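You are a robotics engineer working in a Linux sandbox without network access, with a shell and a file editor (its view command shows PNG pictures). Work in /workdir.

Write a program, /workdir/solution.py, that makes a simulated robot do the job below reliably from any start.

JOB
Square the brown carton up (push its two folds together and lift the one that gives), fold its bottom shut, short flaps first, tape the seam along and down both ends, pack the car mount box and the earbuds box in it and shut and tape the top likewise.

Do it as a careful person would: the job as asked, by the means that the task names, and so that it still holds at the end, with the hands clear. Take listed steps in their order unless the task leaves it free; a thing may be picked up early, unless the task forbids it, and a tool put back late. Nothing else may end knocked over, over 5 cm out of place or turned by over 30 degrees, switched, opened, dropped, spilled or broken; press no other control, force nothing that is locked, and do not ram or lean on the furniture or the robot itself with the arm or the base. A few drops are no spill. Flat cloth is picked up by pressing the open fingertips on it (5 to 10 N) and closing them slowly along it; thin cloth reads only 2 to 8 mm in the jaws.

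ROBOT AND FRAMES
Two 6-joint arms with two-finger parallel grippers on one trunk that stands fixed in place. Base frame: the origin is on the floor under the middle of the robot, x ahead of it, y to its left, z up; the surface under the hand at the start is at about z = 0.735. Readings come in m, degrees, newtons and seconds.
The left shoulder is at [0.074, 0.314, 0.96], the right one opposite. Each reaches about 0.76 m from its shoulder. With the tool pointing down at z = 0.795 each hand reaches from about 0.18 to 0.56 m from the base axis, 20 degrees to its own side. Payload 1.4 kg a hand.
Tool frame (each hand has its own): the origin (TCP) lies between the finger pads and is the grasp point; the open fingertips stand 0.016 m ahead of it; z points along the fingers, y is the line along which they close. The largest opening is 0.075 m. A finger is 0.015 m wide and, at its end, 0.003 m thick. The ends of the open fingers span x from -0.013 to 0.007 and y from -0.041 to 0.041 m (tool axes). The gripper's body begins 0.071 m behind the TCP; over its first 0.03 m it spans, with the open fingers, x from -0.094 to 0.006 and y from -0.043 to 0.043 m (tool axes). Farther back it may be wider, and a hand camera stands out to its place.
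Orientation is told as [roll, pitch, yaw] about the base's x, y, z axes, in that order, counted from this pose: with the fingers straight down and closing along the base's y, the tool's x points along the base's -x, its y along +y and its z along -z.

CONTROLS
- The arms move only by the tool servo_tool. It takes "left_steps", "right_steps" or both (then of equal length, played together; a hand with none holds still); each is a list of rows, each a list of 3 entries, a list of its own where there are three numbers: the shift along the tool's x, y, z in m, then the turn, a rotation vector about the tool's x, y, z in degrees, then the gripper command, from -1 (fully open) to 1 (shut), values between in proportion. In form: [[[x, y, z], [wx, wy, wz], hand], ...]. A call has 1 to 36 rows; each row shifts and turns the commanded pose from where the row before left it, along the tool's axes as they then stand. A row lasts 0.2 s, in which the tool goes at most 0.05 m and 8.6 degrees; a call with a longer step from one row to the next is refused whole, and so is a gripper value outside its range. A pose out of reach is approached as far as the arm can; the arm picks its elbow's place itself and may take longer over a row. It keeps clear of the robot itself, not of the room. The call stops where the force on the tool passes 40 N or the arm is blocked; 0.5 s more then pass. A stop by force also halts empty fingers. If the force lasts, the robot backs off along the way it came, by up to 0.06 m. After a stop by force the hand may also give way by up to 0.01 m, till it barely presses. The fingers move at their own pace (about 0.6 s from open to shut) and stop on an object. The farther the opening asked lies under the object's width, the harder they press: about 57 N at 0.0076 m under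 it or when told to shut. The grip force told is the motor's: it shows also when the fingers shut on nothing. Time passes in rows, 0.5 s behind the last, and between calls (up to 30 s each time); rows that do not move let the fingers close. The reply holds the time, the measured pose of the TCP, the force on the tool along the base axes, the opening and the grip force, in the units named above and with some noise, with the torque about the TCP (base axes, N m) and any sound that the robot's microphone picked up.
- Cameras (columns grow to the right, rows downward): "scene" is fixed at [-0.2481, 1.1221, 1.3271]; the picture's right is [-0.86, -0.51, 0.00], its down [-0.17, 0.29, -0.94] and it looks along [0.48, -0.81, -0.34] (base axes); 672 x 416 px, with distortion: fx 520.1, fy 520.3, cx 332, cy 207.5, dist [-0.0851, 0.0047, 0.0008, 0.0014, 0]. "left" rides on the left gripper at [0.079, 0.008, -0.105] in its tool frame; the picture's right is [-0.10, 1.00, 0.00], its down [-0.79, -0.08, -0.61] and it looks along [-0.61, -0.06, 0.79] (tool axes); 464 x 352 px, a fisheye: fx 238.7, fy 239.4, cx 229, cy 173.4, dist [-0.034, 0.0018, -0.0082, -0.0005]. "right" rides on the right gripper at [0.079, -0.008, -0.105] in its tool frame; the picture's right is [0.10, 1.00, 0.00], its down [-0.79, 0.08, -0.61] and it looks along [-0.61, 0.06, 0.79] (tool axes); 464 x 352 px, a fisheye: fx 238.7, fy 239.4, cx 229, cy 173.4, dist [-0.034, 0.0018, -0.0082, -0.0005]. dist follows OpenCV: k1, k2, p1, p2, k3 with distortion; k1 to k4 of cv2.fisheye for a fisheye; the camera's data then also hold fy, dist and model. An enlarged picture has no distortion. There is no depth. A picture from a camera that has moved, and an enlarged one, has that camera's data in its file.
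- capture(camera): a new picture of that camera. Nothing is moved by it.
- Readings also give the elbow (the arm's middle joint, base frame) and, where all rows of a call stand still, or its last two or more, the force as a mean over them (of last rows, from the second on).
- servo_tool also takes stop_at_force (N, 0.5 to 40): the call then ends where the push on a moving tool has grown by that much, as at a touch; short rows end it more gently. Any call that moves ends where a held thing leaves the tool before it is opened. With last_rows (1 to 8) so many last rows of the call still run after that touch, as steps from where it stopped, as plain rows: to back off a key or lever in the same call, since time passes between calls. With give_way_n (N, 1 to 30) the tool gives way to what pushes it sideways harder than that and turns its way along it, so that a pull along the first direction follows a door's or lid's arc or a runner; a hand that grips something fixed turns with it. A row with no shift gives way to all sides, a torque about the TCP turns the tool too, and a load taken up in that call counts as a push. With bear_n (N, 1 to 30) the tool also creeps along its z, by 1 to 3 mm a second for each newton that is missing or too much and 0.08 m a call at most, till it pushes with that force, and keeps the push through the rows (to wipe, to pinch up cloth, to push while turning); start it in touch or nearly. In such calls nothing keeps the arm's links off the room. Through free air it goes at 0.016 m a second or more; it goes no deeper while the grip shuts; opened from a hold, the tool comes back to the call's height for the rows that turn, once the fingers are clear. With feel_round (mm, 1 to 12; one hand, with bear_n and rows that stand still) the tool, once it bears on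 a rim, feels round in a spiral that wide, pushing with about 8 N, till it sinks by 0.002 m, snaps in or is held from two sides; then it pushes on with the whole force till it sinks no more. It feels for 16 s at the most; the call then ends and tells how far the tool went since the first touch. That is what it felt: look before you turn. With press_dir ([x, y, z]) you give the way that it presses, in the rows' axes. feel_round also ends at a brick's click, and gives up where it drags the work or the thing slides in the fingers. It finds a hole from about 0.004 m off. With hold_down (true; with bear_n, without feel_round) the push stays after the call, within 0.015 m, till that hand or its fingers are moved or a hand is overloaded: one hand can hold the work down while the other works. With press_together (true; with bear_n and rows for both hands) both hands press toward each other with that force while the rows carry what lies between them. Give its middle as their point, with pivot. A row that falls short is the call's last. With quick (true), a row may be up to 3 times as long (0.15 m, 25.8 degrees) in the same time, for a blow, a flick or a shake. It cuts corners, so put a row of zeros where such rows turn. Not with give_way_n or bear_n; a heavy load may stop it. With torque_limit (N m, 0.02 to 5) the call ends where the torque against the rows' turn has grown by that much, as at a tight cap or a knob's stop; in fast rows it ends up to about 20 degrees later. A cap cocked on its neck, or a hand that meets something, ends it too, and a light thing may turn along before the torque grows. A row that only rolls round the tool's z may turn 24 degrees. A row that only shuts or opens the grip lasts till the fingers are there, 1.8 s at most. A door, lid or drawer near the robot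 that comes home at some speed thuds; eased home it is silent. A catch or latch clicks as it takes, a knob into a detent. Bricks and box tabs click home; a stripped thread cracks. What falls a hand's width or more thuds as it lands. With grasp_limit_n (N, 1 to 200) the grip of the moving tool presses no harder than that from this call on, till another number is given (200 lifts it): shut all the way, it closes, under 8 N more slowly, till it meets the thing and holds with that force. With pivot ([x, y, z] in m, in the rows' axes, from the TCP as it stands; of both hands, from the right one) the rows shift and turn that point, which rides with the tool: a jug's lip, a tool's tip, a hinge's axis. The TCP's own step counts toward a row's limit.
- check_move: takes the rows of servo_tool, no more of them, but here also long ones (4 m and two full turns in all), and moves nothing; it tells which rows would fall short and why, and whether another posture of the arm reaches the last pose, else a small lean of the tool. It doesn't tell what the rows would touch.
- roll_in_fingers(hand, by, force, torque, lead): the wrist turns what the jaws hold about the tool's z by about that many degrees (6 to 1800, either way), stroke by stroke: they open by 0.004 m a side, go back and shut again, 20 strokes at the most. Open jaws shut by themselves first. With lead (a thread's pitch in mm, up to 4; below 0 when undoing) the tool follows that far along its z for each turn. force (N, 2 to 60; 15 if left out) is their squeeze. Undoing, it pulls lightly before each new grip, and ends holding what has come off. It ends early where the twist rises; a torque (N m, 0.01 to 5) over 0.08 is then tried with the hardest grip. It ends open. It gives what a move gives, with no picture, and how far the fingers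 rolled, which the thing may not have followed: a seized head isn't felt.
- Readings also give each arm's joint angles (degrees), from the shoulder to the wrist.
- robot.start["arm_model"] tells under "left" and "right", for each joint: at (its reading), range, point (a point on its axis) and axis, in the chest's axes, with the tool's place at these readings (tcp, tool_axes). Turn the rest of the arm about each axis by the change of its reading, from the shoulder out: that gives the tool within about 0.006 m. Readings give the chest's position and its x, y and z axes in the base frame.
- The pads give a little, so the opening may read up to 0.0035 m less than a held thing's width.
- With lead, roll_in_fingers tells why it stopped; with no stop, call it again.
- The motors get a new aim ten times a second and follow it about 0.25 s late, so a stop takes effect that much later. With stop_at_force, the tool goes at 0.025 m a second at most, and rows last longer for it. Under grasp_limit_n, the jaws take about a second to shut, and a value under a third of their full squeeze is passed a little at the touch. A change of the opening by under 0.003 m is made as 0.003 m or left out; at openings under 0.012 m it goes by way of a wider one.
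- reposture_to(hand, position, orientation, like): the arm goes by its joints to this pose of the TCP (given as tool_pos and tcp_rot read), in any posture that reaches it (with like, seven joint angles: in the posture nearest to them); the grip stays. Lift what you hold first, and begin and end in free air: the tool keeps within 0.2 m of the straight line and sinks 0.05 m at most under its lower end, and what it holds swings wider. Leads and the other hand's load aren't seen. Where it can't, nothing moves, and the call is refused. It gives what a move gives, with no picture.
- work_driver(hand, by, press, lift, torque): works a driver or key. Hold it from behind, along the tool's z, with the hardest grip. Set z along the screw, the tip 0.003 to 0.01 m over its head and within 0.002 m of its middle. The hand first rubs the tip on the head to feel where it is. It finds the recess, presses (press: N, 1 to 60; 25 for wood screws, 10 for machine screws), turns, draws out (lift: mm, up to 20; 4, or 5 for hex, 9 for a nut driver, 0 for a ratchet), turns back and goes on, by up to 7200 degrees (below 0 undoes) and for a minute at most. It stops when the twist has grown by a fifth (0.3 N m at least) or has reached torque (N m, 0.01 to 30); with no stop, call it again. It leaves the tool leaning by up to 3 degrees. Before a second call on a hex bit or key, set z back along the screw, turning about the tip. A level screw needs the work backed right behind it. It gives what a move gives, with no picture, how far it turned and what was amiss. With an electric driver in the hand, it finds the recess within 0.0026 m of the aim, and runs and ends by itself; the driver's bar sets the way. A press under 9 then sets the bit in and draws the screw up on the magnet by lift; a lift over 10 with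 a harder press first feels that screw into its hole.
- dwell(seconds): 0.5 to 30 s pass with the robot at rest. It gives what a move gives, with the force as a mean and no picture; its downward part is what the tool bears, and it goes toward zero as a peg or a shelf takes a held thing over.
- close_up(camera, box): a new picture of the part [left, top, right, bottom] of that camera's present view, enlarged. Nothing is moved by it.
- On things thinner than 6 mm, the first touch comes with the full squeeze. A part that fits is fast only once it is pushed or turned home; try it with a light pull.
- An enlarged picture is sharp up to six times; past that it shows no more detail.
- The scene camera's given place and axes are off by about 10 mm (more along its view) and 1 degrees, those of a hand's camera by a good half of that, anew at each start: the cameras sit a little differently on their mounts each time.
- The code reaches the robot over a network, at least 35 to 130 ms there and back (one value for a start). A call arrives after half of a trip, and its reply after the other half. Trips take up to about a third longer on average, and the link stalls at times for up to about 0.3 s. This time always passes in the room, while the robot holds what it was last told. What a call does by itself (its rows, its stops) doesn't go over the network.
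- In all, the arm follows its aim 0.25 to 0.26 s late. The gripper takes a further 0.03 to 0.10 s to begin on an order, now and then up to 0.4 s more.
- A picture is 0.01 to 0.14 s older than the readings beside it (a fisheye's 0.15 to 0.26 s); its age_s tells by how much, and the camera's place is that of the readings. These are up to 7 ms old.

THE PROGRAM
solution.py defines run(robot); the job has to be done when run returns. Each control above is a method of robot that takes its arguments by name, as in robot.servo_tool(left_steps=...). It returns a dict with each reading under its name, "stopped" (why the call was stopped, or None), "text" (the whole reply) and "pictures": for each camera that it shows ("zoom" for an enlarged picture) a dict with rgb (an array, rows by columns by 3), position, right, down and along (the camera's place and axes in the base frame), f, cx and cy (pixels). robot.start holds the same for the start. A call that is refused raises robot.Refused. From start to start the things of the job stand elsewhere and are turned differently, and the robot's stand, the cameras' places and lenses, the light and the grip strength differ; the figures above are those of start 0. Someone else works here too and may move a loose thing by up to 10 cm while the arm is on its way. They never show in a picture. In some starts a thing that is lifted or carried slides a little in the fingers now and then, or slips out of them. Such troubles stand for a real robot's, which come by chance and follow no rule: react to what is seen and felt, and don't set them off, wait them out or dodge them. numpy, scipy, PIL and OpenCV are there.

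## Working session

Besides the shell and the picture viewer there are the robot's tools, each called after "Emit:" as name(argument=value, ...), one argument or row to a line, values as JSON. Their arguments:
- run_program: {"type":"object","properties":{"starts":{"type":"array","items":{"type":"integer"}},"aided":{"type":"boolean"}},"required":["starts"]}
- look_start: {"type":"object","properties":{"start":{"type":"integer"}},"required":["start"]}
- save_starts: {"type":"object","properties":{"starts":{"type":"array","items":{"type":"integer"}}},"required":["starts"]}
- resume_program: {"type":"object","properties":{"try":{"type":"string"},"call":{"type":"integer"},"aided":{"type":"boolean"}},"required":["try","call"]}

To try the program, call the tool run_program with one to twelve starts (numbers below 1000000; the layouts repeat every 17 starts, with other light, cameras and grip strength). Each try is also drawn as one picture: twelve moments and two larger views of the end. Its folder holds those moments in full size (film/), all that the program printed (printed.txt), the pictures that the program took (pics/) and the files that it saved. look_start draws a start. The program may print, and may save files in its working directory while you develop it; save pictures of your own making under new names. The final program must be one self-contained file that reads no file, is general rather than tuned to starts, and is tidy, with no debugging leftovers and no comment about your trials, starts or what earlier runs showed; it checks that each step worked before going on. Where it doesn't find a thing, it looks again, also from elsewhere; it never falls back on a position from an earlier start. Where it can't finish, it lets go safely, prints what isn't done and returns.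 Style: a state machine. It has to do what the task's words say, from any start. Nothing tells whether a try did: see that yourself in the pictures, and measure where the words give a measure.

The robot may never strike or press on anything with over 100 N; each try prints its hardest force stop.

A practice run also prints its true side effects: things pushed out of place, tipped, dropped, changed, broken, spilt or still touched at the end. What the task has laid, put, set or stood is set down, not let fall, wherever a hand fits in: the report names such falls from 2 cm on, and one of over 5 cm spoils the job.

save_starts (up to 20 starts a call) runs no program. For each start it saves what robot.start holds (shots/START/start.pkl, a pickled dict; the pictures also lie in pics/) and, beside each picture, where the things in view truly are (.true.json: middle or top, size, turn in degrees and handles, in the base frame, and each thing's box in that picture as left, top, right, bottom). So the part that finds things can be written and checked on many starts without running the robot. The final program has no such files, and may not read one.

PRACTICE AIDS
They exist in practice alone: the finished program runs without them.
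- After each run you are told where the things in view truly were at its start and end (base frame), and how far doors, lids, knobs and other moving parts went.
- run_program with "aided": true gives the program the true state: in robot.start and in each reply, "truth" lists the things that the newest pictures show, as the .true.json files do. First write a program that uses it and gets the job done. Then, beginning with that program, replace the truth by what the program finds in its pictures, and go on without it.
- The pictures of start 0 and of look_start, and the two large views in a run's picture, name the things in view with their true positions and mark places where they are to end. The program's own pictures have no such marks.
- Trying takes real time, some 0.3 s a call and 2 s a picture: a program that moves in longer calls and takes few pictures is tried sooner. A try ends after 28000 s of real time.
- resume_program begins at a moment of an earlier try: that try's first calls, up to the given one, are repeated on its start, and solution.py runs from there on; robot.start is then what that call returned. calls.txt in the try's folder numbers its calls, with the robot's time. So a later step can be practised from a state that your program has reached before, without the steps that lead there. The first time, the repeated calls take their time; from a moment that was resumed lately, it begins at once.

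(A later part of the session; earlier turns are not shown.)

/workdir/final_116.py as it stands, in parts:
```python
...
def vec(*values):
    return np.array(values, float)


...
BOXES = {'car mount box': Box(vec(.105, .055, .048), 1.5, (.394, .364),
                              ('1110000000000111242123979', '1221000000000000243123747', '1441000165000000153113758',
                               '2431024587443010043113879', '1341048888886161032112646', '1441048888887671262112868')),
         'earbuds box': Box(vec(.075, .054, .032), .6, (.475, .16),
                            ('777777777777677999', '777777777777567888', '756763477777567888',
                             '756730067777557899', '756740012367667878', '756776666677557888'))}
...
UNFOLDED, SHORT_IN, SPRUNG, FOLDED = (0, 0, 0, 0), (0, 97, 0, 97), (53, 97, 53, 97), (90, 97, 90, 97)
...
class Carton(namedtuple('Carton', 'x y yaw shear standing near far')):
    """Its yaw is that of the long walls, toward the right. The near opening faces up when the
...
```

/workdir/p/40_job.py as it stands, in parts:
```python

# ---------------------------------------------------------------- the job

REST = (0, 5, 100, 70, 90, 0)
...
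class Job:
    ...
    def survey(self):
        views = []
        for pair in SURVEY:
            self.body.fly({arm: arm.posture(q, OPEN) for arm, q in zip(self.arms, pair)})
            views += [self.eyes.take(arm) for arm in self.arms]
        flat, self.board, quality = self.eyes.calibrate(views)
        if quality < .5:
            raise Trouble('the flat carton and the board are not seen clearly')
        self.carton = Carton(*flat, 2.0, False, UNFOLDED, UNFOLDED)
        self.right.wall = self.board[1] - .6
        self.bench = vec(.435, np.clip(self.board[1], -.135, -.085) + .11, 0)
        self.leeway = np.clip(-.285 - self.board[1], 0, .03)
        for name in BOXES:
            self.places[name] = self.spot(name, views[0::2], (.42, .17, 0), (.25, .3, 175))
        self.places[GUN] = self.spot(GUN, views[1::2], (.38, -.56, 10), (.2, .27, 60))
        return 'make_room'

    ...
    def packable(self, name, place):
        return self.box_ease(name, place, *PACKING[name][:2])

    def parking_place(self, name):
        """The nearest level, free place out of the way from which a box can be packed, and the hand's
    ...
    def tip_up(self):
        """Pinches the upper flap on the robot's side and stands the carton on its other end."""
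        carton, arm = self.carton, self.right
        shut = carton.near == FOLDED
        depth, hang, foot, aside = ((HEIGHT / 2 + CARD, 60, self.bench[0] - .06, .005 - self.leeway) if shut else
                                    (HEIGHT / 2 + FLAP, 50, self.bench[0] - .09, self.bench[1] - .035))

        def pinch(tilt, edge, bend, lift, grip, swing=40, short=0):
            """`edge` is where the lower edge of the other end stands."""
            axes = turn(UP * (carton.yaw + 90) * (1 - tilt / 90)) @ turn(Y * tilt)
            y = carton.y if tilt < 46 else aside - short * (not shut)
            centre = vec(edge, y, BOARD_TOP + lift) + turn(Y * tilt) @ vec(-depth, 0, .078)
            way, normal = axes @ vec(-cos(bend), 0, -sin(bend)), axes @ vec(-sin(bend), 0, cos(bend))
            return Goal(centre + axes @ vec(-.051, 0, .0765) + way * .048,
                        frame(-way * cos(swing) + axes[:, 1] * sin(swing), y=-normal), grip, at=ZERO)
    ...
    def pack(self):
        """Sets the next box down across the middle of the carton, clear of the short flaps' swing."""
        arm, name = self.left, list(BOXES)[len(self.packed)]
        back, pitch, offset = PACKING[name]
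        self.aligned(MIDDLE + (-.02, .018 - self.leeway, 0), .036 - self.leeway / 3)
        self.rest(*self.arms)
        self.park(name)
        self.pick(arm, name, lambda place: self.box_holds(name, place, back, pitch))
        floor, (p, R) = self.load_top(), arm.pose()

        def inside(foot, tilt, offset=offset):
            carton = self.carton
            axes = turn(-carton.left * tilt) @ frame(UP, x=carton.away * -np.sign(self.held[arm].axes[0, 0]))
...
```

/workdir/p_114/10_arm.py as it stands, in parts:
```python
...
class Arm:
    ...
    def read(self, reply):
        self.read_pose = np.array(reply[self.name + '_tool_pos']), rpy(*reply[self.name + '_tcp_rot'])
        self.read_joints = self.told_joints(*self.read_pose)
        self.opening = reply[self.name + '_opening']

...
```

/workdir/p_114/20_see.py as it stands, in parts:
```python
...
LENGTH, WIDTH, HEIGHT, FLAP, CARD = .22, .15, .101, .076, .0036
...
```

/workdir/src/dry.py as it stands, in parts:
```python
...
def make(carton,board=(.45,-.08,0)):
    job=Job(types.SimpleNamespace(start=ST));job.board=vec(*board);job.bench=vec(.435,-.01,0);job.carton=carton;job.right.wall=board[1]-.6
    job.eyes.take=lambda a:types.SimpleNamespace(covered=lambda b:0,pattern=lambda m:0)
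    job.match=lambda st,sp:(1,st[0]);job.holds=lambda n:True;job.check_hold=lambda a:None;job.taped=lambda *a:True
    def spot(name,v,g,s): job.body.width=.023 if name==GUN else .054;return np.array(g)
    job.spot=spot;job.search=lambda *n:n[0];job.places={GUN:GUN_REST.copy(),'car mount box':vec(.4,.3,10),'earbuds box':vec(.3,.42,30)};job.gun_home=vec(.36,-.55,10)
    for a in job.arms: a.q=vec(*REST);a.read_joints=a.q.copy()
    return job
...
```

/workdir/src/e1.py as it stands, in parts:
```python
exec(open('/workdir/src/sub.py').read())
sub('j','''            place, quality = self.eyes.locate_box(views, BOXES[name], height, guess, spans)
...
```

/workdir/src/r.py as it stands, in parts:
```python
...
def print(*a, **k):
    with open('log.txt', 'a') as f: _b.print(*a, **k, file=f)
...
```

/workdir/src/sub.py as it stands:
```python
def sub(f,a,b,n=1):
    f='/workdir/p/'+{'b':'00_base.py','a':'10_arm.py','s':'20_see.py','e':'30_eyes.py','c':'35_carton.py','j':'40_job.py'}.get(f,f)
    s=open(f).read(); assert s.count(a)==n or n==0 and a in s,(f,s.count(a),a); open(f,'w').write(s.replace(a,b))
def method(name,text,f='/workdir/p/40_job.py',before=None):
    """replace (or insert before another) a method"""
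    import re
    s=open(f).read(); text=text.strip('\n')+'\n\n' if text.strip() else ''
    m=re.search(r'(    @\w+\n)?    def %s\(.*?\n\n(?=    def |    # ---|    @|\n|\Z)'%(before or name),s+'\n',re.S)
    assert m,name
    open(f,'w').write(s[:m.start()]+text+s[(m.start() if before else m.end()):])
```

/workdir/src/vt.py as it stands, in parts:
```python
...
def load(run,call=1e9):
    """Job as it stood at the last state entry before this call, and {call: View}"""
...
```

```bash
cd /workdir && for d in runs/10[0-8]_start*; do [ -f $d/log.txt ] && awk -v d=$d '/^#|^\[|==|state/ {s=$0} /see #/ {l=$0} /pack/ && !done && !/stock/ {print d, l; done=1}' $d/log.txt | cut -c1-110; done | tail -40; sed -n 60,100p src/r.py; cat mk.sh
```

```text
runs/105_start34 
runs/107_start12 
runs/108_start38   see #316 q=0.83 (0.413 0.023 yaw -90 sh 89 UP (0, 0, 0, 0)) 1.4s TRUE [0.421 0.019 0.793] y
runs/108_start39   see #318 q=0.81 (0.414 0.015 yaw -90 sh 90 UP (0, 0, 0, 0)) 1.1s TRUE [0.426 0.014 0.793] y
runs/108_start40   see #304 q=0.83 (0.411 0.017 yaw -91 sh 89 UP (0, 0, 0, 0)) 1.5s TRUE [0.413 0.02  0.793] y
runs/108_start42   see #302 q=0.75 (0.410 0.015 yaw -90 sh 90 UP (0, 0, 0, 0)) 9.6s TRUE [0.415 0.022 0.793] y
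runs/108_start43   see #324 q=0.87 (0.414 0.019 yaw -90 sh 91 UP (0, 0, 0, 0)) 1.1s TRUE [0.416 0.017 0.793] y
runs/108_start44   see #332 q=0.86 (0.418 0.023 yaw -89 sh 90 UP (0, 0, 0, 0)) 1.2s TRUE [0.424 0.022 0.793] y
runs/108_start45   see #305 q=0.79 (0.408 0.022 yaw -92 sh 94 UP (0, 0, 0, 0)) 5.2s TRUE [0.418 0.021 0.793] y
runs/108_start46   see #334 q=0.82 (0.413 0.018 yaw -90 sh 88 UP (0, 0, 0, 0)) 1.3s TRUE [0.422 0.015 0.793] y
runs/108_start47   see #323 q=0.77 (0.423 0.026 yaw -90 sh 90 UP (0, 0, 0, 0)) 16.8s TRUE [0.433 0.024 0.793] 
runs/108_start48   see #333 q=0.79 (0.411 0.019 yaw -90 sh 89 UP (0, 0, 0, 0)) 7.5s TRUE [0.406 0.024 0.793] y
runs/108_start49   see #350 q=0.86 (0.413 0.019 yaw -91 sh 89 UP (0, 0, 0, 0)) 1.3s TRUE [0.409 0.011 0.793] y
runs/108_start50   see #327 q=0.82 (0.416 0.023 yaw -89 sh 90 UP (0, 0, 0, 0)) 1.4s TRUE [0.414 0.026 0.793] y
        for k, v in globals().get('DEFAULTS', {}).items(): job.__dict__.setdefault(k, v)
    else:
        assert s0['time_s'] == 0
        job, state = Job(robot), 'survey'; job.body.note(s0); CALLS[0] = 0
    b, saved, counts = job.body, [], {}
    def entered(name):
        saved.append(dict(time=b.time, left=b.last['left_tool_pos'] if 'left_tool_pos' in b.last else b.left.read_pose[0], call=CALLS[0], state=name, job=dump_job(job), truth=dict(TRUTH)))
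        pickle.dump(saved, open('states.pkl', 'wb')); pickle.dump(SHOTS, open('shots.pkl', 'wb'))
        print('== %s t=%.0f call %d' % (name, b.time, CALLS[0]))
    class Enough(BaseException): pass
    def wrapped(name):
        f = getattr(job, name)
        def g():
            entered(name); counts[name] = counts.get(name, 0) + 1
            if (name, counts[name]) == STOP or isinstance(STOP, str) and name in STOP.split('+'): raise Enough
            try: return f()
            except Trouble as t:
                print('TROUBLE t=%.0f call %d' % (b.time, CALLS[0]), t)
                if HALT: raise Enough
                raise
        return g
    if 'experiment' in globals(): 
        try: experiment(job)
        finally: entered(state)
        return
    for name in STATE_NAMES: setattr(job, name, wrapped(name))
    try: job.run(state); entered('end')
    except Enough: pass
    finally: pickle.dump(SHOTS, open('shots.pkl', 'wb'))
STATE_NAMES = [n for n in 'survey make_room place_flat square ease_creases tip_up true_up fold_short_flaps fold_long_flaps turn_gun tape spin turn_over pack return_gun'.split() + globals().get('MORE_STATES', []) if hasattr(Job, n)]
import sys as _sys
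_play = Body.play
def _dev_play(self, plans, **o):
    f = _sys._getframe(1)
    while f.f_code.co_name in ('move', 'fly', 'grip', 'reach', 'insist', 'play', '_dev_move'): f = f.f_back
    try: return _play(self, plans, **o)
    finally:
        with open('trace.txt', 'a') as out:
            for a, plan in plans.items():
                at = getattr(a, 'dev_at', TIP); p, R = a.pose(at); p1, R1 = a.fk(plan[-1][0])
                _b.print('#%d t=%.0f %s:%d %s n=%d' % (CALLS[0], self.time, f.f_code.co_name, f.f_lineno, a.name[0], len(plan)), 'p', p, 'rpy', to_rpy(R).round(), 'err', ((p - p1 - R1 @ at) * 1000).round(),
#!/bin/bash
# [HALT=0] [X=src/eN.py] mk.sh STOP [run prefix:call ...]   (STOP: state name, "name,2" or none)
cd /workdir; cat p/[0-9]*.py p/dev.py > solution.py
python3 - "$@" >> solution.py <<'P'
import sys,glob,pickle,base64,os,zlib
st=sys.argv[1]; print('STOP =',repr((st.split(',')[0],int(st.split(',')[1])) if ',' in st else st)); print('HALT =',os.environ.get('HALT','1'))
L=[]
for a in sys.argv[2:]:
    r,c=a.split(':'); S=[s for f in glob.glob(f'/workdir/runs/{r}*/states.pkl') for s in pickle.load(open(f,'rb')) if s['call']==int(c)]
    assert S,a; L+=S[-1:]; print(a,S[-1]['state'],S[-1]['time'],file=sys.stderr)
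print('import zlib; STATES = pickle.loads(zlib.decompress(base64.b64decode(%r)))'%base64.b64encode(zlib.compress(pickle.dumps(L))))
P
cat $X src/r.py >> solution.py; python3 -m py_compile solution.py
```

```bash
cd /workdir && python3 - <<'E'
exec(open('/workdir/src/sub.py').read())
sub('j', "np.clip(-.285 - self.board[1], 0, .03)", "np.clip(-.285 - self.board[1], 0, .02)")
sub('j', ".036 - self.leeway / 3)", ".036 - self.leeway / 2)")
sub('j', """        depth, hang, foot, aside = ((HEIGHT / 2 + CARD, 60, self.bench[0] - .06, .005 - self.leeway) if shut else
                                    (HEIGHT / 2 + FLAP, 50, self.bench[0] - .09, self.bench[1] - .035))
""", """        if shut:
            depth, hang, foot, aside = HEIGHT / 2 + CARD, 60, self.bench[0] - .06 - self.leeway / 3, .005 - self.leeway
        else:
            depth, hang, foot, aside = HEIGHT / 2 + FLAP, 50, self.bench[0] - .09, self.bench[1] - .035
""")
E
cat src/proof.py | head -50; (python3 src/proof.py /tmp/o1.png 116_start64 116_start65 116_start66 116_start67 & python3 src/proof.py /tmp/o2.png 116_start68 116_start69 116_start70 116_start71 & python3 src/proof.py /tmp/o3.png 116_start72 116_start73 116_start74 & wait); cat src/rollstat.py
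```

```text
"""montage: for each run the looks at the taped end (after every strip) and the last look into the carton"""
import sys, glob, json, cv2, numpy as np
rows = []
for d in sorted(d for a in sys.argv[2:] for d in glob.glob(f'/workdir/runs/{a}*')):
    strips, holds = [], []
    for f in sorted(glob.glob(d + '/pics/*.json'), key=lambda f: int(f.split('/')[-1].split('_')[0])):
        if 'true' in f: continue
        j = json.load(open(f)); a = np.array(j['along']); n = int(f.split('/')[-1].split('_')[0])
        slope, az = np.degrees(np.arcsin(-a[2])), np.degrees(np.arctan2(a[1], a[0]))
        if 'right' in f[-11:] and -4 < slope < 18 and az > 30 and n > 60:
            if strips and n - strips[-1][0] <= 3: strips[-1] = (n, f)
            else: strips.append((n, f))
        if 'left' in f[-11:] and 44 < slope < 55 and az < -50 and j['position'][1] < .2 and n > 60: holds.append((n, f))
    T = []
    for k, (n, f) in enumerate(strips + holds[-1:]):
        im = cv2.imread(f[:-4] + 'png'); hold = k >= len(strips)
        c = im[0:150, 150:316][::-1, ::-1] if not hold else im[20:200, 110:310]
        c = np.uint8(255 * (cv2.resize(c, (222, 200)) / 255.) ** .75)
        cv2.putText(c, '%s #%d' % (d.split('start')[-1], n), (3, 14), 0, .5, (0, 0, 255), 1); T.append(c)
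    rows.append(T)
W = max(map(len, rows))
cv2.imwrite(sys.argv[1], np.vstack([np.hstack(T + [np.zeros((200, 222, 3), np.uint8)] * (W - len(T))) for T in rows]))
import glob,re,sys,numpy as np
for f in sorted(g for a in sys.argv[1:] for g in glob.glob(f'runs/{a}*/trace.txt')):
    same=re.findall(r'hold #(\d+) tape gun px \d+ same ([-\d.]+)',open(f.replace('trace','log')).read())
    S=[];cur=[]
    for l in open(f):
        m=re.match(r'#(\d+) t=\d+ (\w+):\d+ r n=\d+ p \[(.*?)\] rpy \[(.*?)\] err \[(.*?)\] rot \[(.*?)\] F \[(.*?)\]',l)
        if not m: continue
        if m[2]=='roll': cur.append((int(m[1]),*[np.array(m[k].split(),float) for k in (3,4,5,6,7)]))
        elif cur: S.append(cur);cur=[]
    for s in S:
        if len(s)<8: continue
        wall=np.mean([r[1][1] for r in s[2:5]])+.012
        k=next(i for i in range(7,len(s)) if s[i][2][1]<-56)
        sm=[v for c,v in same if 0<s[0][0]-int(c)<3]
        print(f.split('/')[1],s[0][0],sm,'wall z',[int((r[1][2]-s[k+2][1][2]+.012)*1000) if k+2<len(s) else None for r in s[2:6]],'n',k,'along',[int((r[1][1]-wall)*1000) for r in s[5:k+3]],'xerr',[int(r[3][0]) for r in s[2:5]],[int(r[3][0]) for r in s[k+1:k+4]])
```

View /tmp/o1.png

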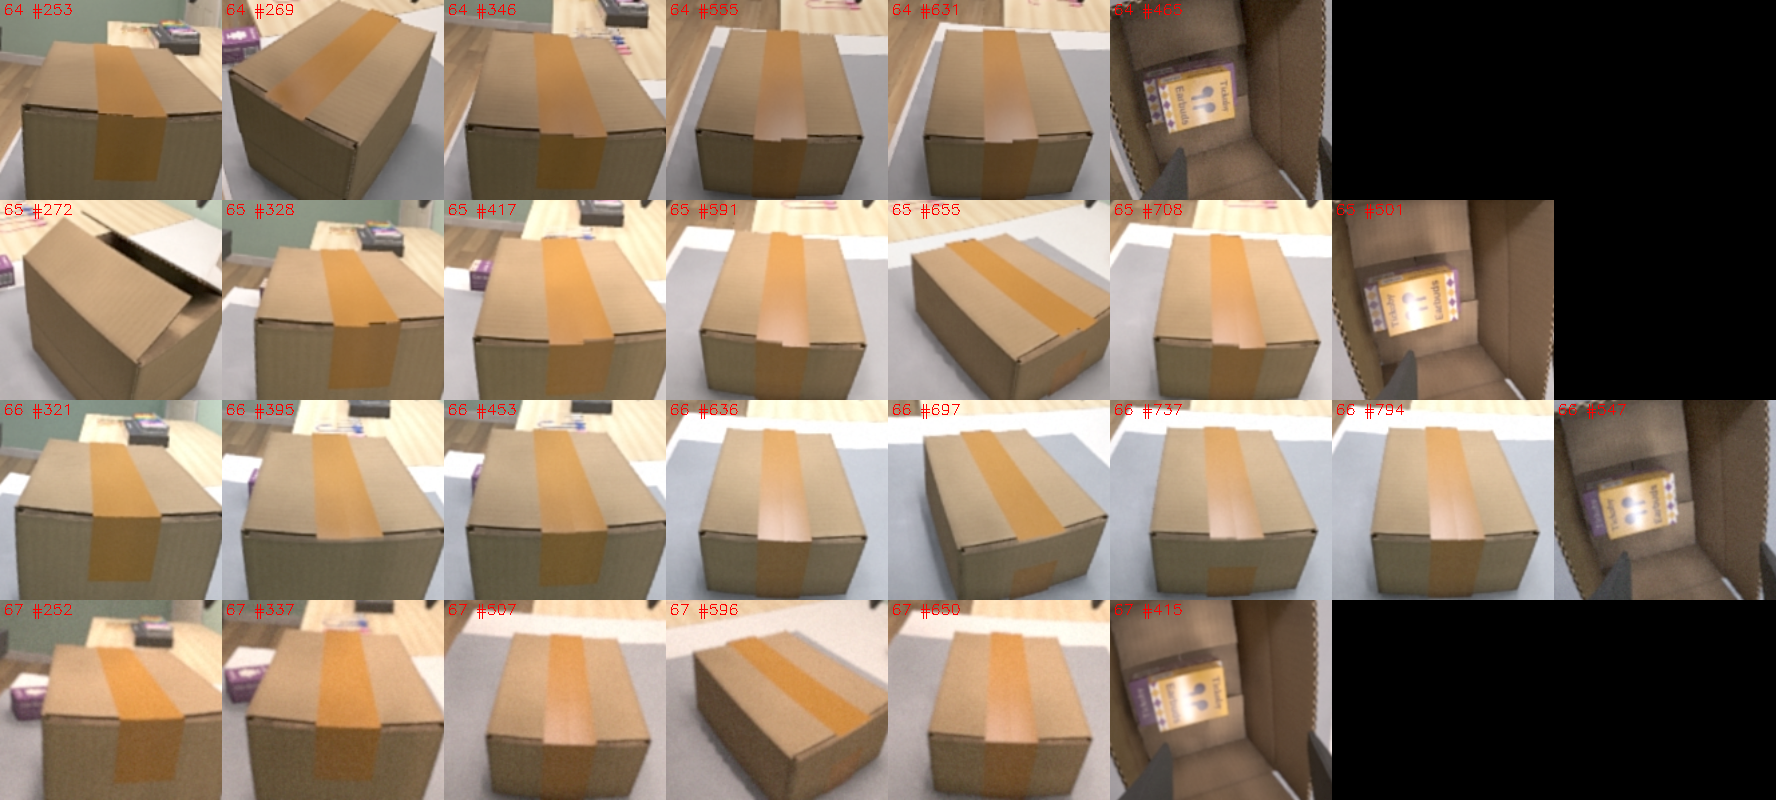

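View /tmp/o2.png

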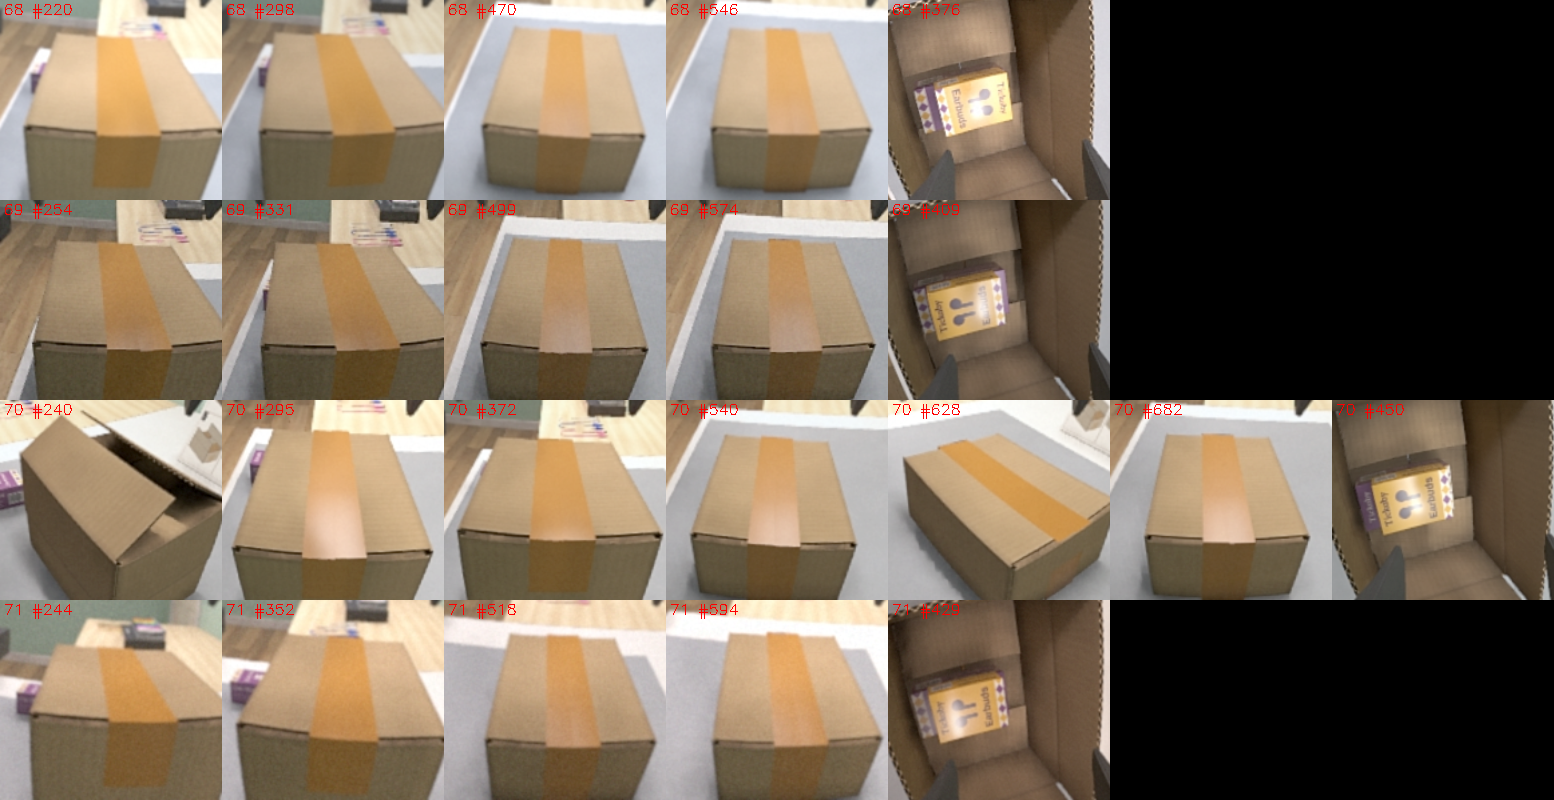

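View /tmp/o3.png

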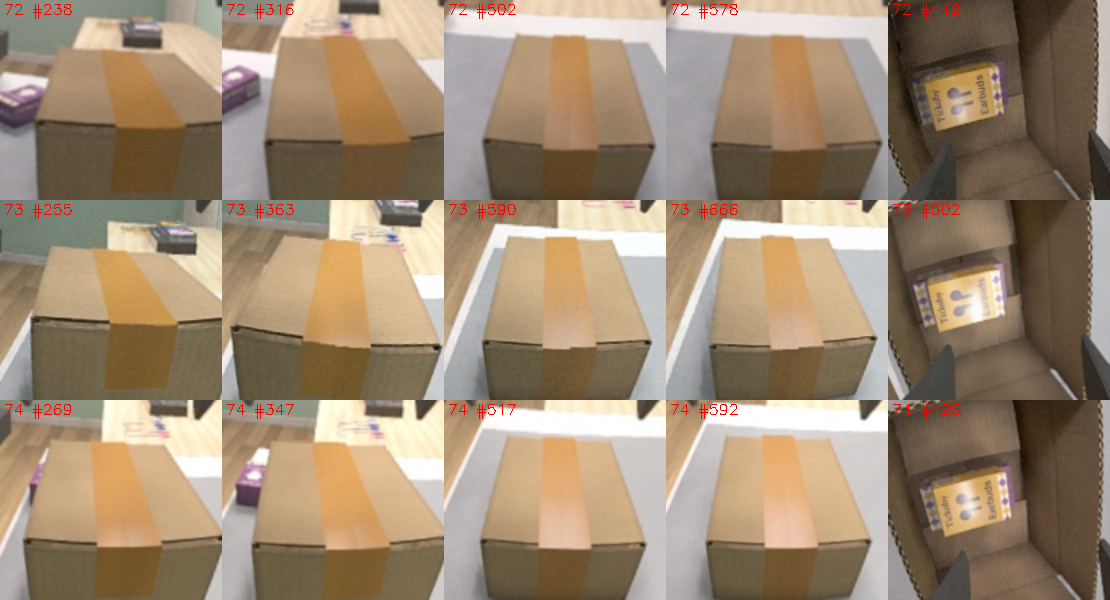

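```bash
cd /workdir && mkdir -p p_116 && cp p_114/* p_116/ 2>/dev/null; python3 - <<'E'
s=open('/workdir/final_116.py').read()
i=s.index('\n# ---------------------------------------------------------------- the job')
open('/workdir/p_116/40_job.py','w').write(s[i:])
E
cat p_116/[0-9]*.py | diff - final_116.py | head; (python3 /tmp/cmp.py p_116 & python3 /tmp/cmp.py p & wait); python3 - <<'E'
import pickle,numpy as np
a,b=[pickle.load(open(f'/tmp/cmp_{k}.pkl','rb')) for k in ('p_116','p')]
for k in a: print(k[0],a[k][0],b[k][0],a[k][1].shape==b[k][1].shape and np.allclose(a[k][1],b[k][1]))
E
awk 'NR>=505 && NR<=560 {printf "%s:%s:%s ",$1,$2,substr($4,1,3)}' runs/116_start67/calls.txt; echo; ls runs/116_start67/pics/*.png | xargs -n1 basename | awk -F_ '$1>500' | tr '\n' ' '; echo; grep -n "held up" -B14 -A3 p/10_arm.py
cat > /tmp/t63.py <<'E'
exec(open('/workdir/src/dry.py').read())
# first parking in the narrow layout, and in all saved layouts
import json
for board,car,ear in [((.387,-.32,1),(.261,.039,-72),(.416,-.012,43)),((.538,-.236,1),(.374,.132,38),(.58,.041,-67)),((.435,-.246,-1),(.334,.151,-12),(.474,.082,15)),
   ((.445,-.228,0),(.355,.022,-53),(.466,.079,-69)),((.378,-.223,0),(.257,.044,-41),(.46,.151,31)),((.536,-.216,-1),(.366,.139,-69),(.404,.02,17)),((.543,-.145,0),(.368,.131,69),(.564,.207,-17))]:
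    job=make(Carton(.4,-.2,-90,2,False,UNFOLDED,UNFOLDED),board); job.bench=vec(.435,np.clip(board[1],-.135,-.085)+.11,0)
    job.places={'car mount box':vec(*car),'earbuds box':vec(*ear)}
    out=[]
    for n in BOXES:
        try: pl,pitch=job.parking_place(n); job.places[n]=pl; out.append((pl,pitch))
        except Trouble as t: out.append(str(t))
    job.carton=Carton(.41,.02-np.clip(-.285-board[1],0,.02),-90,90,True,UNFOLDED,FOLDED)
    print(board,out,[round(job.packable(n,job.places[n])) for n in BOXES])
E
python3 /tmp/t63.py
```

```text
993a994
> 
place_flat square square True
square the carton does not open the carton does not open True
ease_creases tip_up tip_up True
tip_up true_up true_up True
tip_up pack pack True
true_up fold_short_flaps fold_short_flaps True
fold_short_flaps fold_long_flaps fold_long_flaps True
fold_long_flaps tape tape True
tape spin spin True
spin tape tape True
turn_over tip_up tip_up True
pack pack pack True
pack pack pack True
return_gun None None True
make_room place_flat place_flat True
505:850.3:ser 506:851.4:ser 507:852.3:ser 508:854.1:ser 509:855.5:ser 510:855.5:cap 511:857.4:ser 512:858.8:ser 513:859.5:ser 514:861.5:ser 515:865.5:ser 516:866.3:rep 517:867.0:rep 518:867.8:ser 519:870.0:ser 520:870.1:cap 521:871.6:ser 522:871.7:cap 523:873.8:ser 524:873.9:cap 525:877.0:ser 526:879.5:ser 527:879.5:cap 528:880.9:ser 529:882.1:ser 530:883.3:ser 531:884.4:ser 532:885.2:ser 533:887.0:ser 534:888.3:ser 535:888.4:cap 536:891.3:ser 537:893.7:ser 538:893.7:cap 539:893.8:cap 540:900.9:ser 541:900.9:cap 542:902.1:ser 543:902.2:cap 544:903.4:ser 545:903.4:cap 546:905.0:ser 547:907.6:ser 548:908.7:ser 549:908.8:cap 550:911.6:ser 551:915.6:ser 552:915.6:cap 553:918.2:ser 554:918.2:cap 555:919.8:ser 556:919.9:cap 557:921.9:ser 558:924.1:ser 559:924.1:cap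 560:925.5:ser 
503_left.png 504_right.png 507_right.png 513_left.png 514_right.png 520_left.png 521_right.png 527_left.png 528_right.png 532_right.png 536_right.png 538_right.png 540_right.png 543_right.png 546_right.png 560_right.png 571_right.png 573_right.png 575_right.png 578_right.png 586_right.png 589_left.png 590_right.png 592_right.png 594_right.png 596_right.png 600_right.png 604_right.png 606_right.png 608_right.png 611_right.png 614_right.png 644_right.png 647_left.png 648_right.png 650_right.png 653_right.png 655_right.png 657_right.png 660_right.png 668_right.png 
258-        self.play({arm: plan[1:] for arm, plan in plans.items()}, **options)
259-
260-    def fly(self, routes):
261-        self.move(routes, .25, by_joints=True)
262-        for arm in routes:
263-            if arm.adrift:
264-                self.anchor(arm)
265-
266-    def reach(self, routes, speed=.15, by_joints=False):
267-        """A move in which nothing should be in the way."""
268-        self.move(routes, speed, by_joints)
269-        for arm in routes:
270-            p, R = arm.fk(arm.q)
271-            if norm(arm.pose()[0] - p - R @ TIP) > .016:
272:                raise Trouble(f'the {arm.name} hand is held up')
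273-
274-    def insist(self, stages, speed):
275-        """Goes through stages of goals, and at each pushes harder, level, where the hands fall short."""
(0.387, -0.32, 1) [(array([0.3 , 0.22, 0.  ]), 0), (array([0.44, 0.22, 0.  ]), -12)] [9, 16]
(0.538, -0.236, 1) [(array([0.38, 0.29, 0.  ]), -12), (array([0.52, 0.29, 0.  ]), -36)] [25, 14]
(0.435, -0.246, -1) [(array([0.34, 0.29, 0.  ]), 0), (array([0.48, 0.28, 0.  ]), -24)] [28, 23]
(0.445, -0.228, 0) [(array([0.36, 0.22, 0.  ]), -12), (array([0.5 , 0.22, 0.  ]), -24)] [4, 4]
(0.378, -0.223, 0) [(array([0.3 , 0.22, 0.  ]), 15), (array([0.46, 0.22, 0.  ]), -24)] [4, 4]
(0.536, -0.216, -1) [(array([0.38, 0.22, 0.  ]), -12), (array([0.52, 0.22, 0.  ]), -24)] [4, 4]
(0.543, -0.145, 0) [(array([0.38, 0.22, 0.  ]), -12), (array([ 0.54,  0.23, 90.  ]), -24)] [4, 12]
```

```bash
cd /workdir && cat p/[0-9]*.py > solution.py && python3 -m py_compile solution.py && diff final_116.py solution.py; awk 'length>120' solution.py | head -3; cp solution.py final_117.py
```

```text
1036a1037
>         self.leeway = 0         # how far the open carton keeps to the right, where the boxes have little table
1397a1399
>         self.leeway = np.clip(-.285 - self.board[1], 0, .02)
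1427c1429
<                     and self.packable(name, place) > margin):
---
>                     and self.packable(name, place) > margin and self.packable(name, place + X * .018) > -2):
1568,1569c1570,1573
<         depth, hang, foot, aside = ((HEIGHT / 2 + CARD, 60, self.bench[0] - .06, .005) if shut else
<                                     (HEIGHT / 2 + FLAP, 50, self.bench[0] - .09, self.bench[1] - .035))
---
>         if shut:
>             depth, hang, foot, aside = HEIGHT / 2 + CARD, 60, self.bench[0] - .06 - self.leeway / 3, .005 - self.leeway
>         else:
>             depth, hang, foot, aside = HEIGHT / 2 + FLAP, 50, self.bench[0] - .09, self.bench[1] - .035
1899c1903
<         self.aligned(MIDDLE + (-.02, .018, 0), .036)
---
>         self.aligned(MIDDLE + (-.02, .018 - self.leeway, 0), .036 - self.leeway / 2)
```

Emit:
run_program(
  starts=[75,76,77,78,79,80,81,82,83,84,85,97],
)

```text
start 75: the program ran to its end; ended at 952 s after 600 calls; force stops 0; side effects: none; picture: runs/118_start75/film.png
truly, at the start (base frame, m): brown carton middle [0.486, -0.017, 0.743], turned -90.0 degrees; car mount box middle [0.583, 0.193, 0.765], turned 132.0 degrees; brown carton inside top [0.441, -0.017, 0.819], turned -90.0 degrees; earbuds box middle [0.436, 0.303, 0.757], turned 115.0 degrees; brown carton back bottom flap middle [0.398, -0.167, 0.752], turned to 0.0 degrees (shut 90.0, open 0.0); brown carton front bottom flap middle [0.397, -0.017, 0.743], turned to 0.0 degrees (shut 90.0, open 0.0); brown carton left bottom flap middle [0.401, 0.018, 0.749], turned to 0.0 degrees (shut 90.0, open 0.0); brown carton back wall middle [0.487, -0.167, 0.752], turned to 178.0 degrees (shut 90.0, open 0.0); brown carton left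 wall middle [0.486, 0.018, 0.749], turned to 2.0 degrees (shut 90.0, open 0.0); packing board middle [0.536, -0.092, 0.738], turned -90.0 degrees; brown carton back top flap middle [0.576, -0.166, 0.752], turned to 0.0 degrees (shut 90.0, open 0.0); brown carton front top flap middle [0.575, -0.016, 0.743], turned to 0.0 degrees (shut 90.0, open 0.0); brown carton left top flap middle [0.571, 0.019, 0.749], turned to 0.0 degrees (shut 90.0, open 0.0)
truly, at the end (base frame, m): brown carton middle [0.512, -0.001, 0.793], turned -89.0 degrees; brown carton right wall middle [0.436, -0.114, 0.793], turned to 89.8 degrees (shut 90.0, open 0.0); brown carton right top flap middle [0.436, -0.076, 0.834], turned to 99.8 degrees (shut 90.0, open 0.0); brown carton left wall middle [0.434, 0.11, 0.793], turned to 89.8 degrees (shut 90.0, open 0.0); brown carton left top flap middle [0.435, 0.072, 0.833], turned to 100.2 degrees (shut 90.0, open 0.0); red tape gun middle [0.531, -0.442, 0.77], turned 11.0 degrees; brown carton back top flap middle [0.397, -0.002, 0.844], turned to 90.5 degrees (shut 90.0, open 0.0); brown carton back wall middle [0.359, -0.003, 0.793], turned to 90.2 degrees (shut 90.0, open 0.0); brown carton front top flap middle [0.474, -0.001, 0.843], turned to 90.9 degrees (shut 90.0, open 0.0); packing board middle [0.537, -0.092, 0.738], turned -90.0 degrees
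truly, parts that move: brown carton back bottom flap turns from 90 (shut) to 0 (open) degrees: 0 at the start, -15.5 to 90.9 on the way, 90 at the end; brown carton front bottom flap turns from 90 (shut) to 0 (open) degrees: 0 at the start, -0.1 to 91 on the way, 90 at the end; brown carton left bottom flap turns from 90 (shut) to 0 (open) degrees: 0 at the start, 0 to 163.9 on the way, 96.1 at the end; brown carton back wall turns from 90 (shut) to 0 (open) degrees: 178 at the start, 45 to 178 on the way, 90.2 at the end; brown carton left wall turns from 90 (shut) to 0 (open) degrees: 2 at the start, 2 to 135 on the way, 89.8 at the end; brown carton back top flap turns from 90 (shut) to 0 (open) degrees: 0 at the start, -12.9 to 91 on the way, 90.5 at the end; brown carton front top flap turns from 90 (shut) to 0 (open) degrees: 0 at the start, -2.3 to 91 on the way, 90.9 at the end; brown carton left top flap turns from 90 (shut) to 0 (open) degrees: 0 at the start, 0 to 163.7 on the way, 100.2 at the end
tape: the tape has not stuck

start 76: the program ran to its end; ended at 984 s after 586 calls; force stops 0; side effects: none; picture: runs/118_start76/film.png
truly, at the start (base frame, m): brown carton middle [0.475, 0.018, 0.743], turned -83.0 degrees; car mount box middle [0.473, 0.197, 0.765], turned -72.0 degrees; brown carton inside top [0.431, 0.012, 0.819], turned -83.0 degrees; earbuds box middle [0.594, 0.204, 0.757], turned 74.0 degrees; brown carton back bottom flap middle [0.405, -0.142, 0.752], turned to 0.0 degrees (shut 90.0, open 0.0); brown carton right bottom flap middle [0.413, -0.176, 0.745], turned to -0.0 degrees (shut 90.0, open 0.0); brown carton front bottom flap middle [0.387, 0.007, 0.743], turned to 0.0 degrees (shut 90.0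, open 0.0); brown carton left bottom flap middle [0.386, 0.042, 0.749], turned to 0.0 degrees (shut 90.0, open 0.0); brown carton back wall middle [0.493, -0.131, 0.752], turned to 178.0 degrees (shut 90.0, open 0.0); brown carton left wall middle [0.471, 0.053, 0.749], turned to 2.0 degrees (shut 90.0, open 0.0); packing board middle [0.531, -0.126, 0.738], turned -89.0 degrees; brown carton back top flap middle [0.581, -0.121, 0.752], turned to 0.0 degrees (shut 90.0, open 0.0); brown carton front top flap middle [0.563, 0.028, 0.743], turned to 0.0 degrees (shut 90.0, open 0.0); brown carton left top flap middle [0.555, 0.063, 0.749], turned to 0.0 degrees (shut 90.0, open 0.0); short pink lead middle [0.568, 0.639, 0.737]
truly, at the end (base frame, m): brown carton middle [0.503, 0.007, 0.793], turned -88.0 degrees; brown carton right wall middle [0.43, -0.106, 0.793], turned to 90.9 degrees (shut 90.0, open 0.0); brown carton right top flap middle [0.43, -0.069, 0.834], turned to 99.2 degrees (shut 90.0, open 0.0); brown carton left wall middle [0.422, 0.117, 0.793], turned to 90.9 degrees (shut 90.0, open 0.0); brown carton left top flap middle [0.423, 0.079, 0.834], turned to 99.1 degrees (shut 90.0, open 0.0); brown carton back top flap middle [0.388, 0.005, 0.844], turned to 90.7 degrees (shut 90.0, open 0.0); red tape gun middle [0.533, -0.476, 0.77], turned 11.0 degrees; brown carton back wall middle [0.349, 0.004, 0.793], turned to 89.1 degrees (shut 90.0, open 0.0); packing board middle [0.531, -0.126, 0.738], turned -89.0 degrees; brown carton front top flap middle [0.465, 0.006, 0.844], turned to 90.7 degrees (shut 90.0, open 0.0); brown carton back bottom flap middle [0.388, 0.005, 0.743], turned to 90.0 degrees (shut 90.0, open 0.0)
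truly, parts that move: brown carton back bottom flap turns from 90 (shut) to 0 (open) degrees: 0 at the start, -14.3 to 90.8 on the way, 90 at the end; brown carton right bottom flap turns from 90 (shut) to 0 (open) degrees: -0 at the start, -0 to 164 on the way, 96 at the end; brown carton front bottom flap turns from 90 (shut) to 0 (open) degrees: 0 at the start, -0.5 to 90.8 on the way, 90 at the end; brown carton left bottom flap turns from 90 (shut) to 0 (open) degrees: 0 at the start, 0 to 162.9 on the way, 95.4 at the end; brown carton back wall turns from 90 (shut) to 0 (open) degrees: 178 at the start, 45 to 178 on the way, 89.1 at the end; brown carton left wall turns from 90 (shut) to 0 (open) degrees: 2 at the start, 2 to 135 on the way, 90.9 at the end; brown carton back top flap turns from 90 (shut) to 0 (open) degrees: 0 at the start, -14.3 to 90.8 on the way, 90.7 at the end; brown carton front top flap turns from 90 (shut) to 0 (open) degrees: 0 at the start, -2.8 to 90.8 on the way, 90.7 at the end
pack: the earbuds box cannot be taken where it is

start 77: the program ran to its end; ended at 923 s after 555 calls; force stops 0; side effects: none; picture: runs/118_start77/film.png
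truly, at the start (base frame, m): brown carton middle [0.363, -0.016, 0.743], turned -76.0 degrees; car mount box middle [0.369, 0.295, 0.765], turned 50.0 degrees; brown carton inside top [0.32, -0.027, 0.819], turned -76.0 degrees; earbuds box middle [0.487, 0.193, 0.757], turned -43.0 degrees; brown carton front bottom flap middle [0.277, -0.038, 0.743], turned to 0.0 degrees (shut 90.0, open 0.0); brown carton back bottom flap middle [0.314, -0.184, 0.752], turned to 0.0 degrees (shut 90.0, open 0.0); brown carton left bottom flap middle [0.272, -0.003, 0.749], turned to 0.0 degrees (shut 90.0, open 0.0); brown carton back wall middle [0.4, -0.162, 0.752], turned to 178.0 degrees (shut 90.0, open 0.0); brown carton left wall middle [0.354, 0.018, 0.749], turned to 2.0 degrees (shut 90.0, open 0.0); packing board middle [0.432, -0.097, 0.738], turned -90.0 degrees; brown carton front top flap middle [0.449, 0.006, 0.743], turned to 0.0 degrees (shut 90.0, open 0.0); brown carton left top flap middle [0.436, 0.039, 0.749], turned to 0.0 degrees (shut 90.0, open 0.0); brown carton back top flap middle [0.486, -0.14, 0.752], turned to 0.0 degrees (shut 90.0, open 0.0); red tape gun middle [0.427, -0.448, 0.77], turned 10.0 degrees
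truly, at the end (base frame, m): brown carton middle [0.5, -0.004, 0.793], turned -89.0 degrees; brown carton left wall middle [0.42, 0.107, 0.793], turned to 90.7 degrees (shut 90.0, open 0.0); red tape gun middle [0.421, -0.449, 0.77], turned 11.0 degrees; brown carton right wall middle [0.426, -0.117, 0.793], turned to 90.7 degrees (shut 90.0, open 0.0); brown carton left top flap middle [0.421, 0.069, 0.834], turned to 98.7 degrees (shut 90.0, open 0.0); brown carton right top flap middle [0.425, -0.079, 0.834], turned to 98.8 degrees (shut 90.0, open 0.0); brown carton back top flap middle [0.384, -0.005, 0.844], turned to 90.7 degrees (shut 90.0, open 0.0); packing board middle [0.432, -0.098, 0.738], turned -90.0 degrees; brown carton back wall middle [0.346, -0.006, 0.793], turned to 89.3 degrees (shut 90.0, open 0.0); brown carton front top flap middle [0.462, -0.005, 0.844], turned to 90.8 degrees (shut 90.0, open 0.0); brown carton back bottom flap middle [0.384, -0.005, 0.743], turned to 90.0 degrees (shut 90.0, open 0.0); brown carton front bottom flap middle [0.462, -0.005, 0.743], turned to 90.0 degrees (shut 90.0, open 0.0)
truly, parts that move: brown carton front bottom flap turns from 90 (shut) to 0 (open) degrees: 0 at the start, -0.6 to 90.8 on the way, 90 at the end; brown carton back bottom flap turns from 90 (shut) to 0 (open) degrees: 0 at the start, -15.2 to 90.8 on the way, 90 at the end; brown carton left bottom flap turns from 90 (shut) to 0 (open) degrees: 0 at the start, 0 to 162.3 on the way, 95 at the end; brown carton back wall turns from 90 (shut) to 0 (open) degrees: 178 at the start, 45 to 178 on the way, 89.3 at the end; brown carton left wall turns from 90 (shut) to 0 (open) degrees: 2 at the start, 2 to 135 on the way, 90.7 at the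 end; brown carton front top flap turns from 90 (shut) to 0 (open) degrees: 0 at the start, -3.7 to 90.8 on the way, 90.8 at the end; brown carton left top flap turns from 90 (shut) to 0 (open) degrees: 0 at the start, 0 to 163 on the way, 98.7 at the end; brown carton back top flap turns from 90 (shut) to 0 (open) degrees: 0 at the start, -11 to 90.8 on the way, 90.7 at the end
square: the carton does not open

start 78: the program ran to its end; ended at 1004 s after 565 calls; force stops 0; side effects: none; picture: runs/118_start78/film.png
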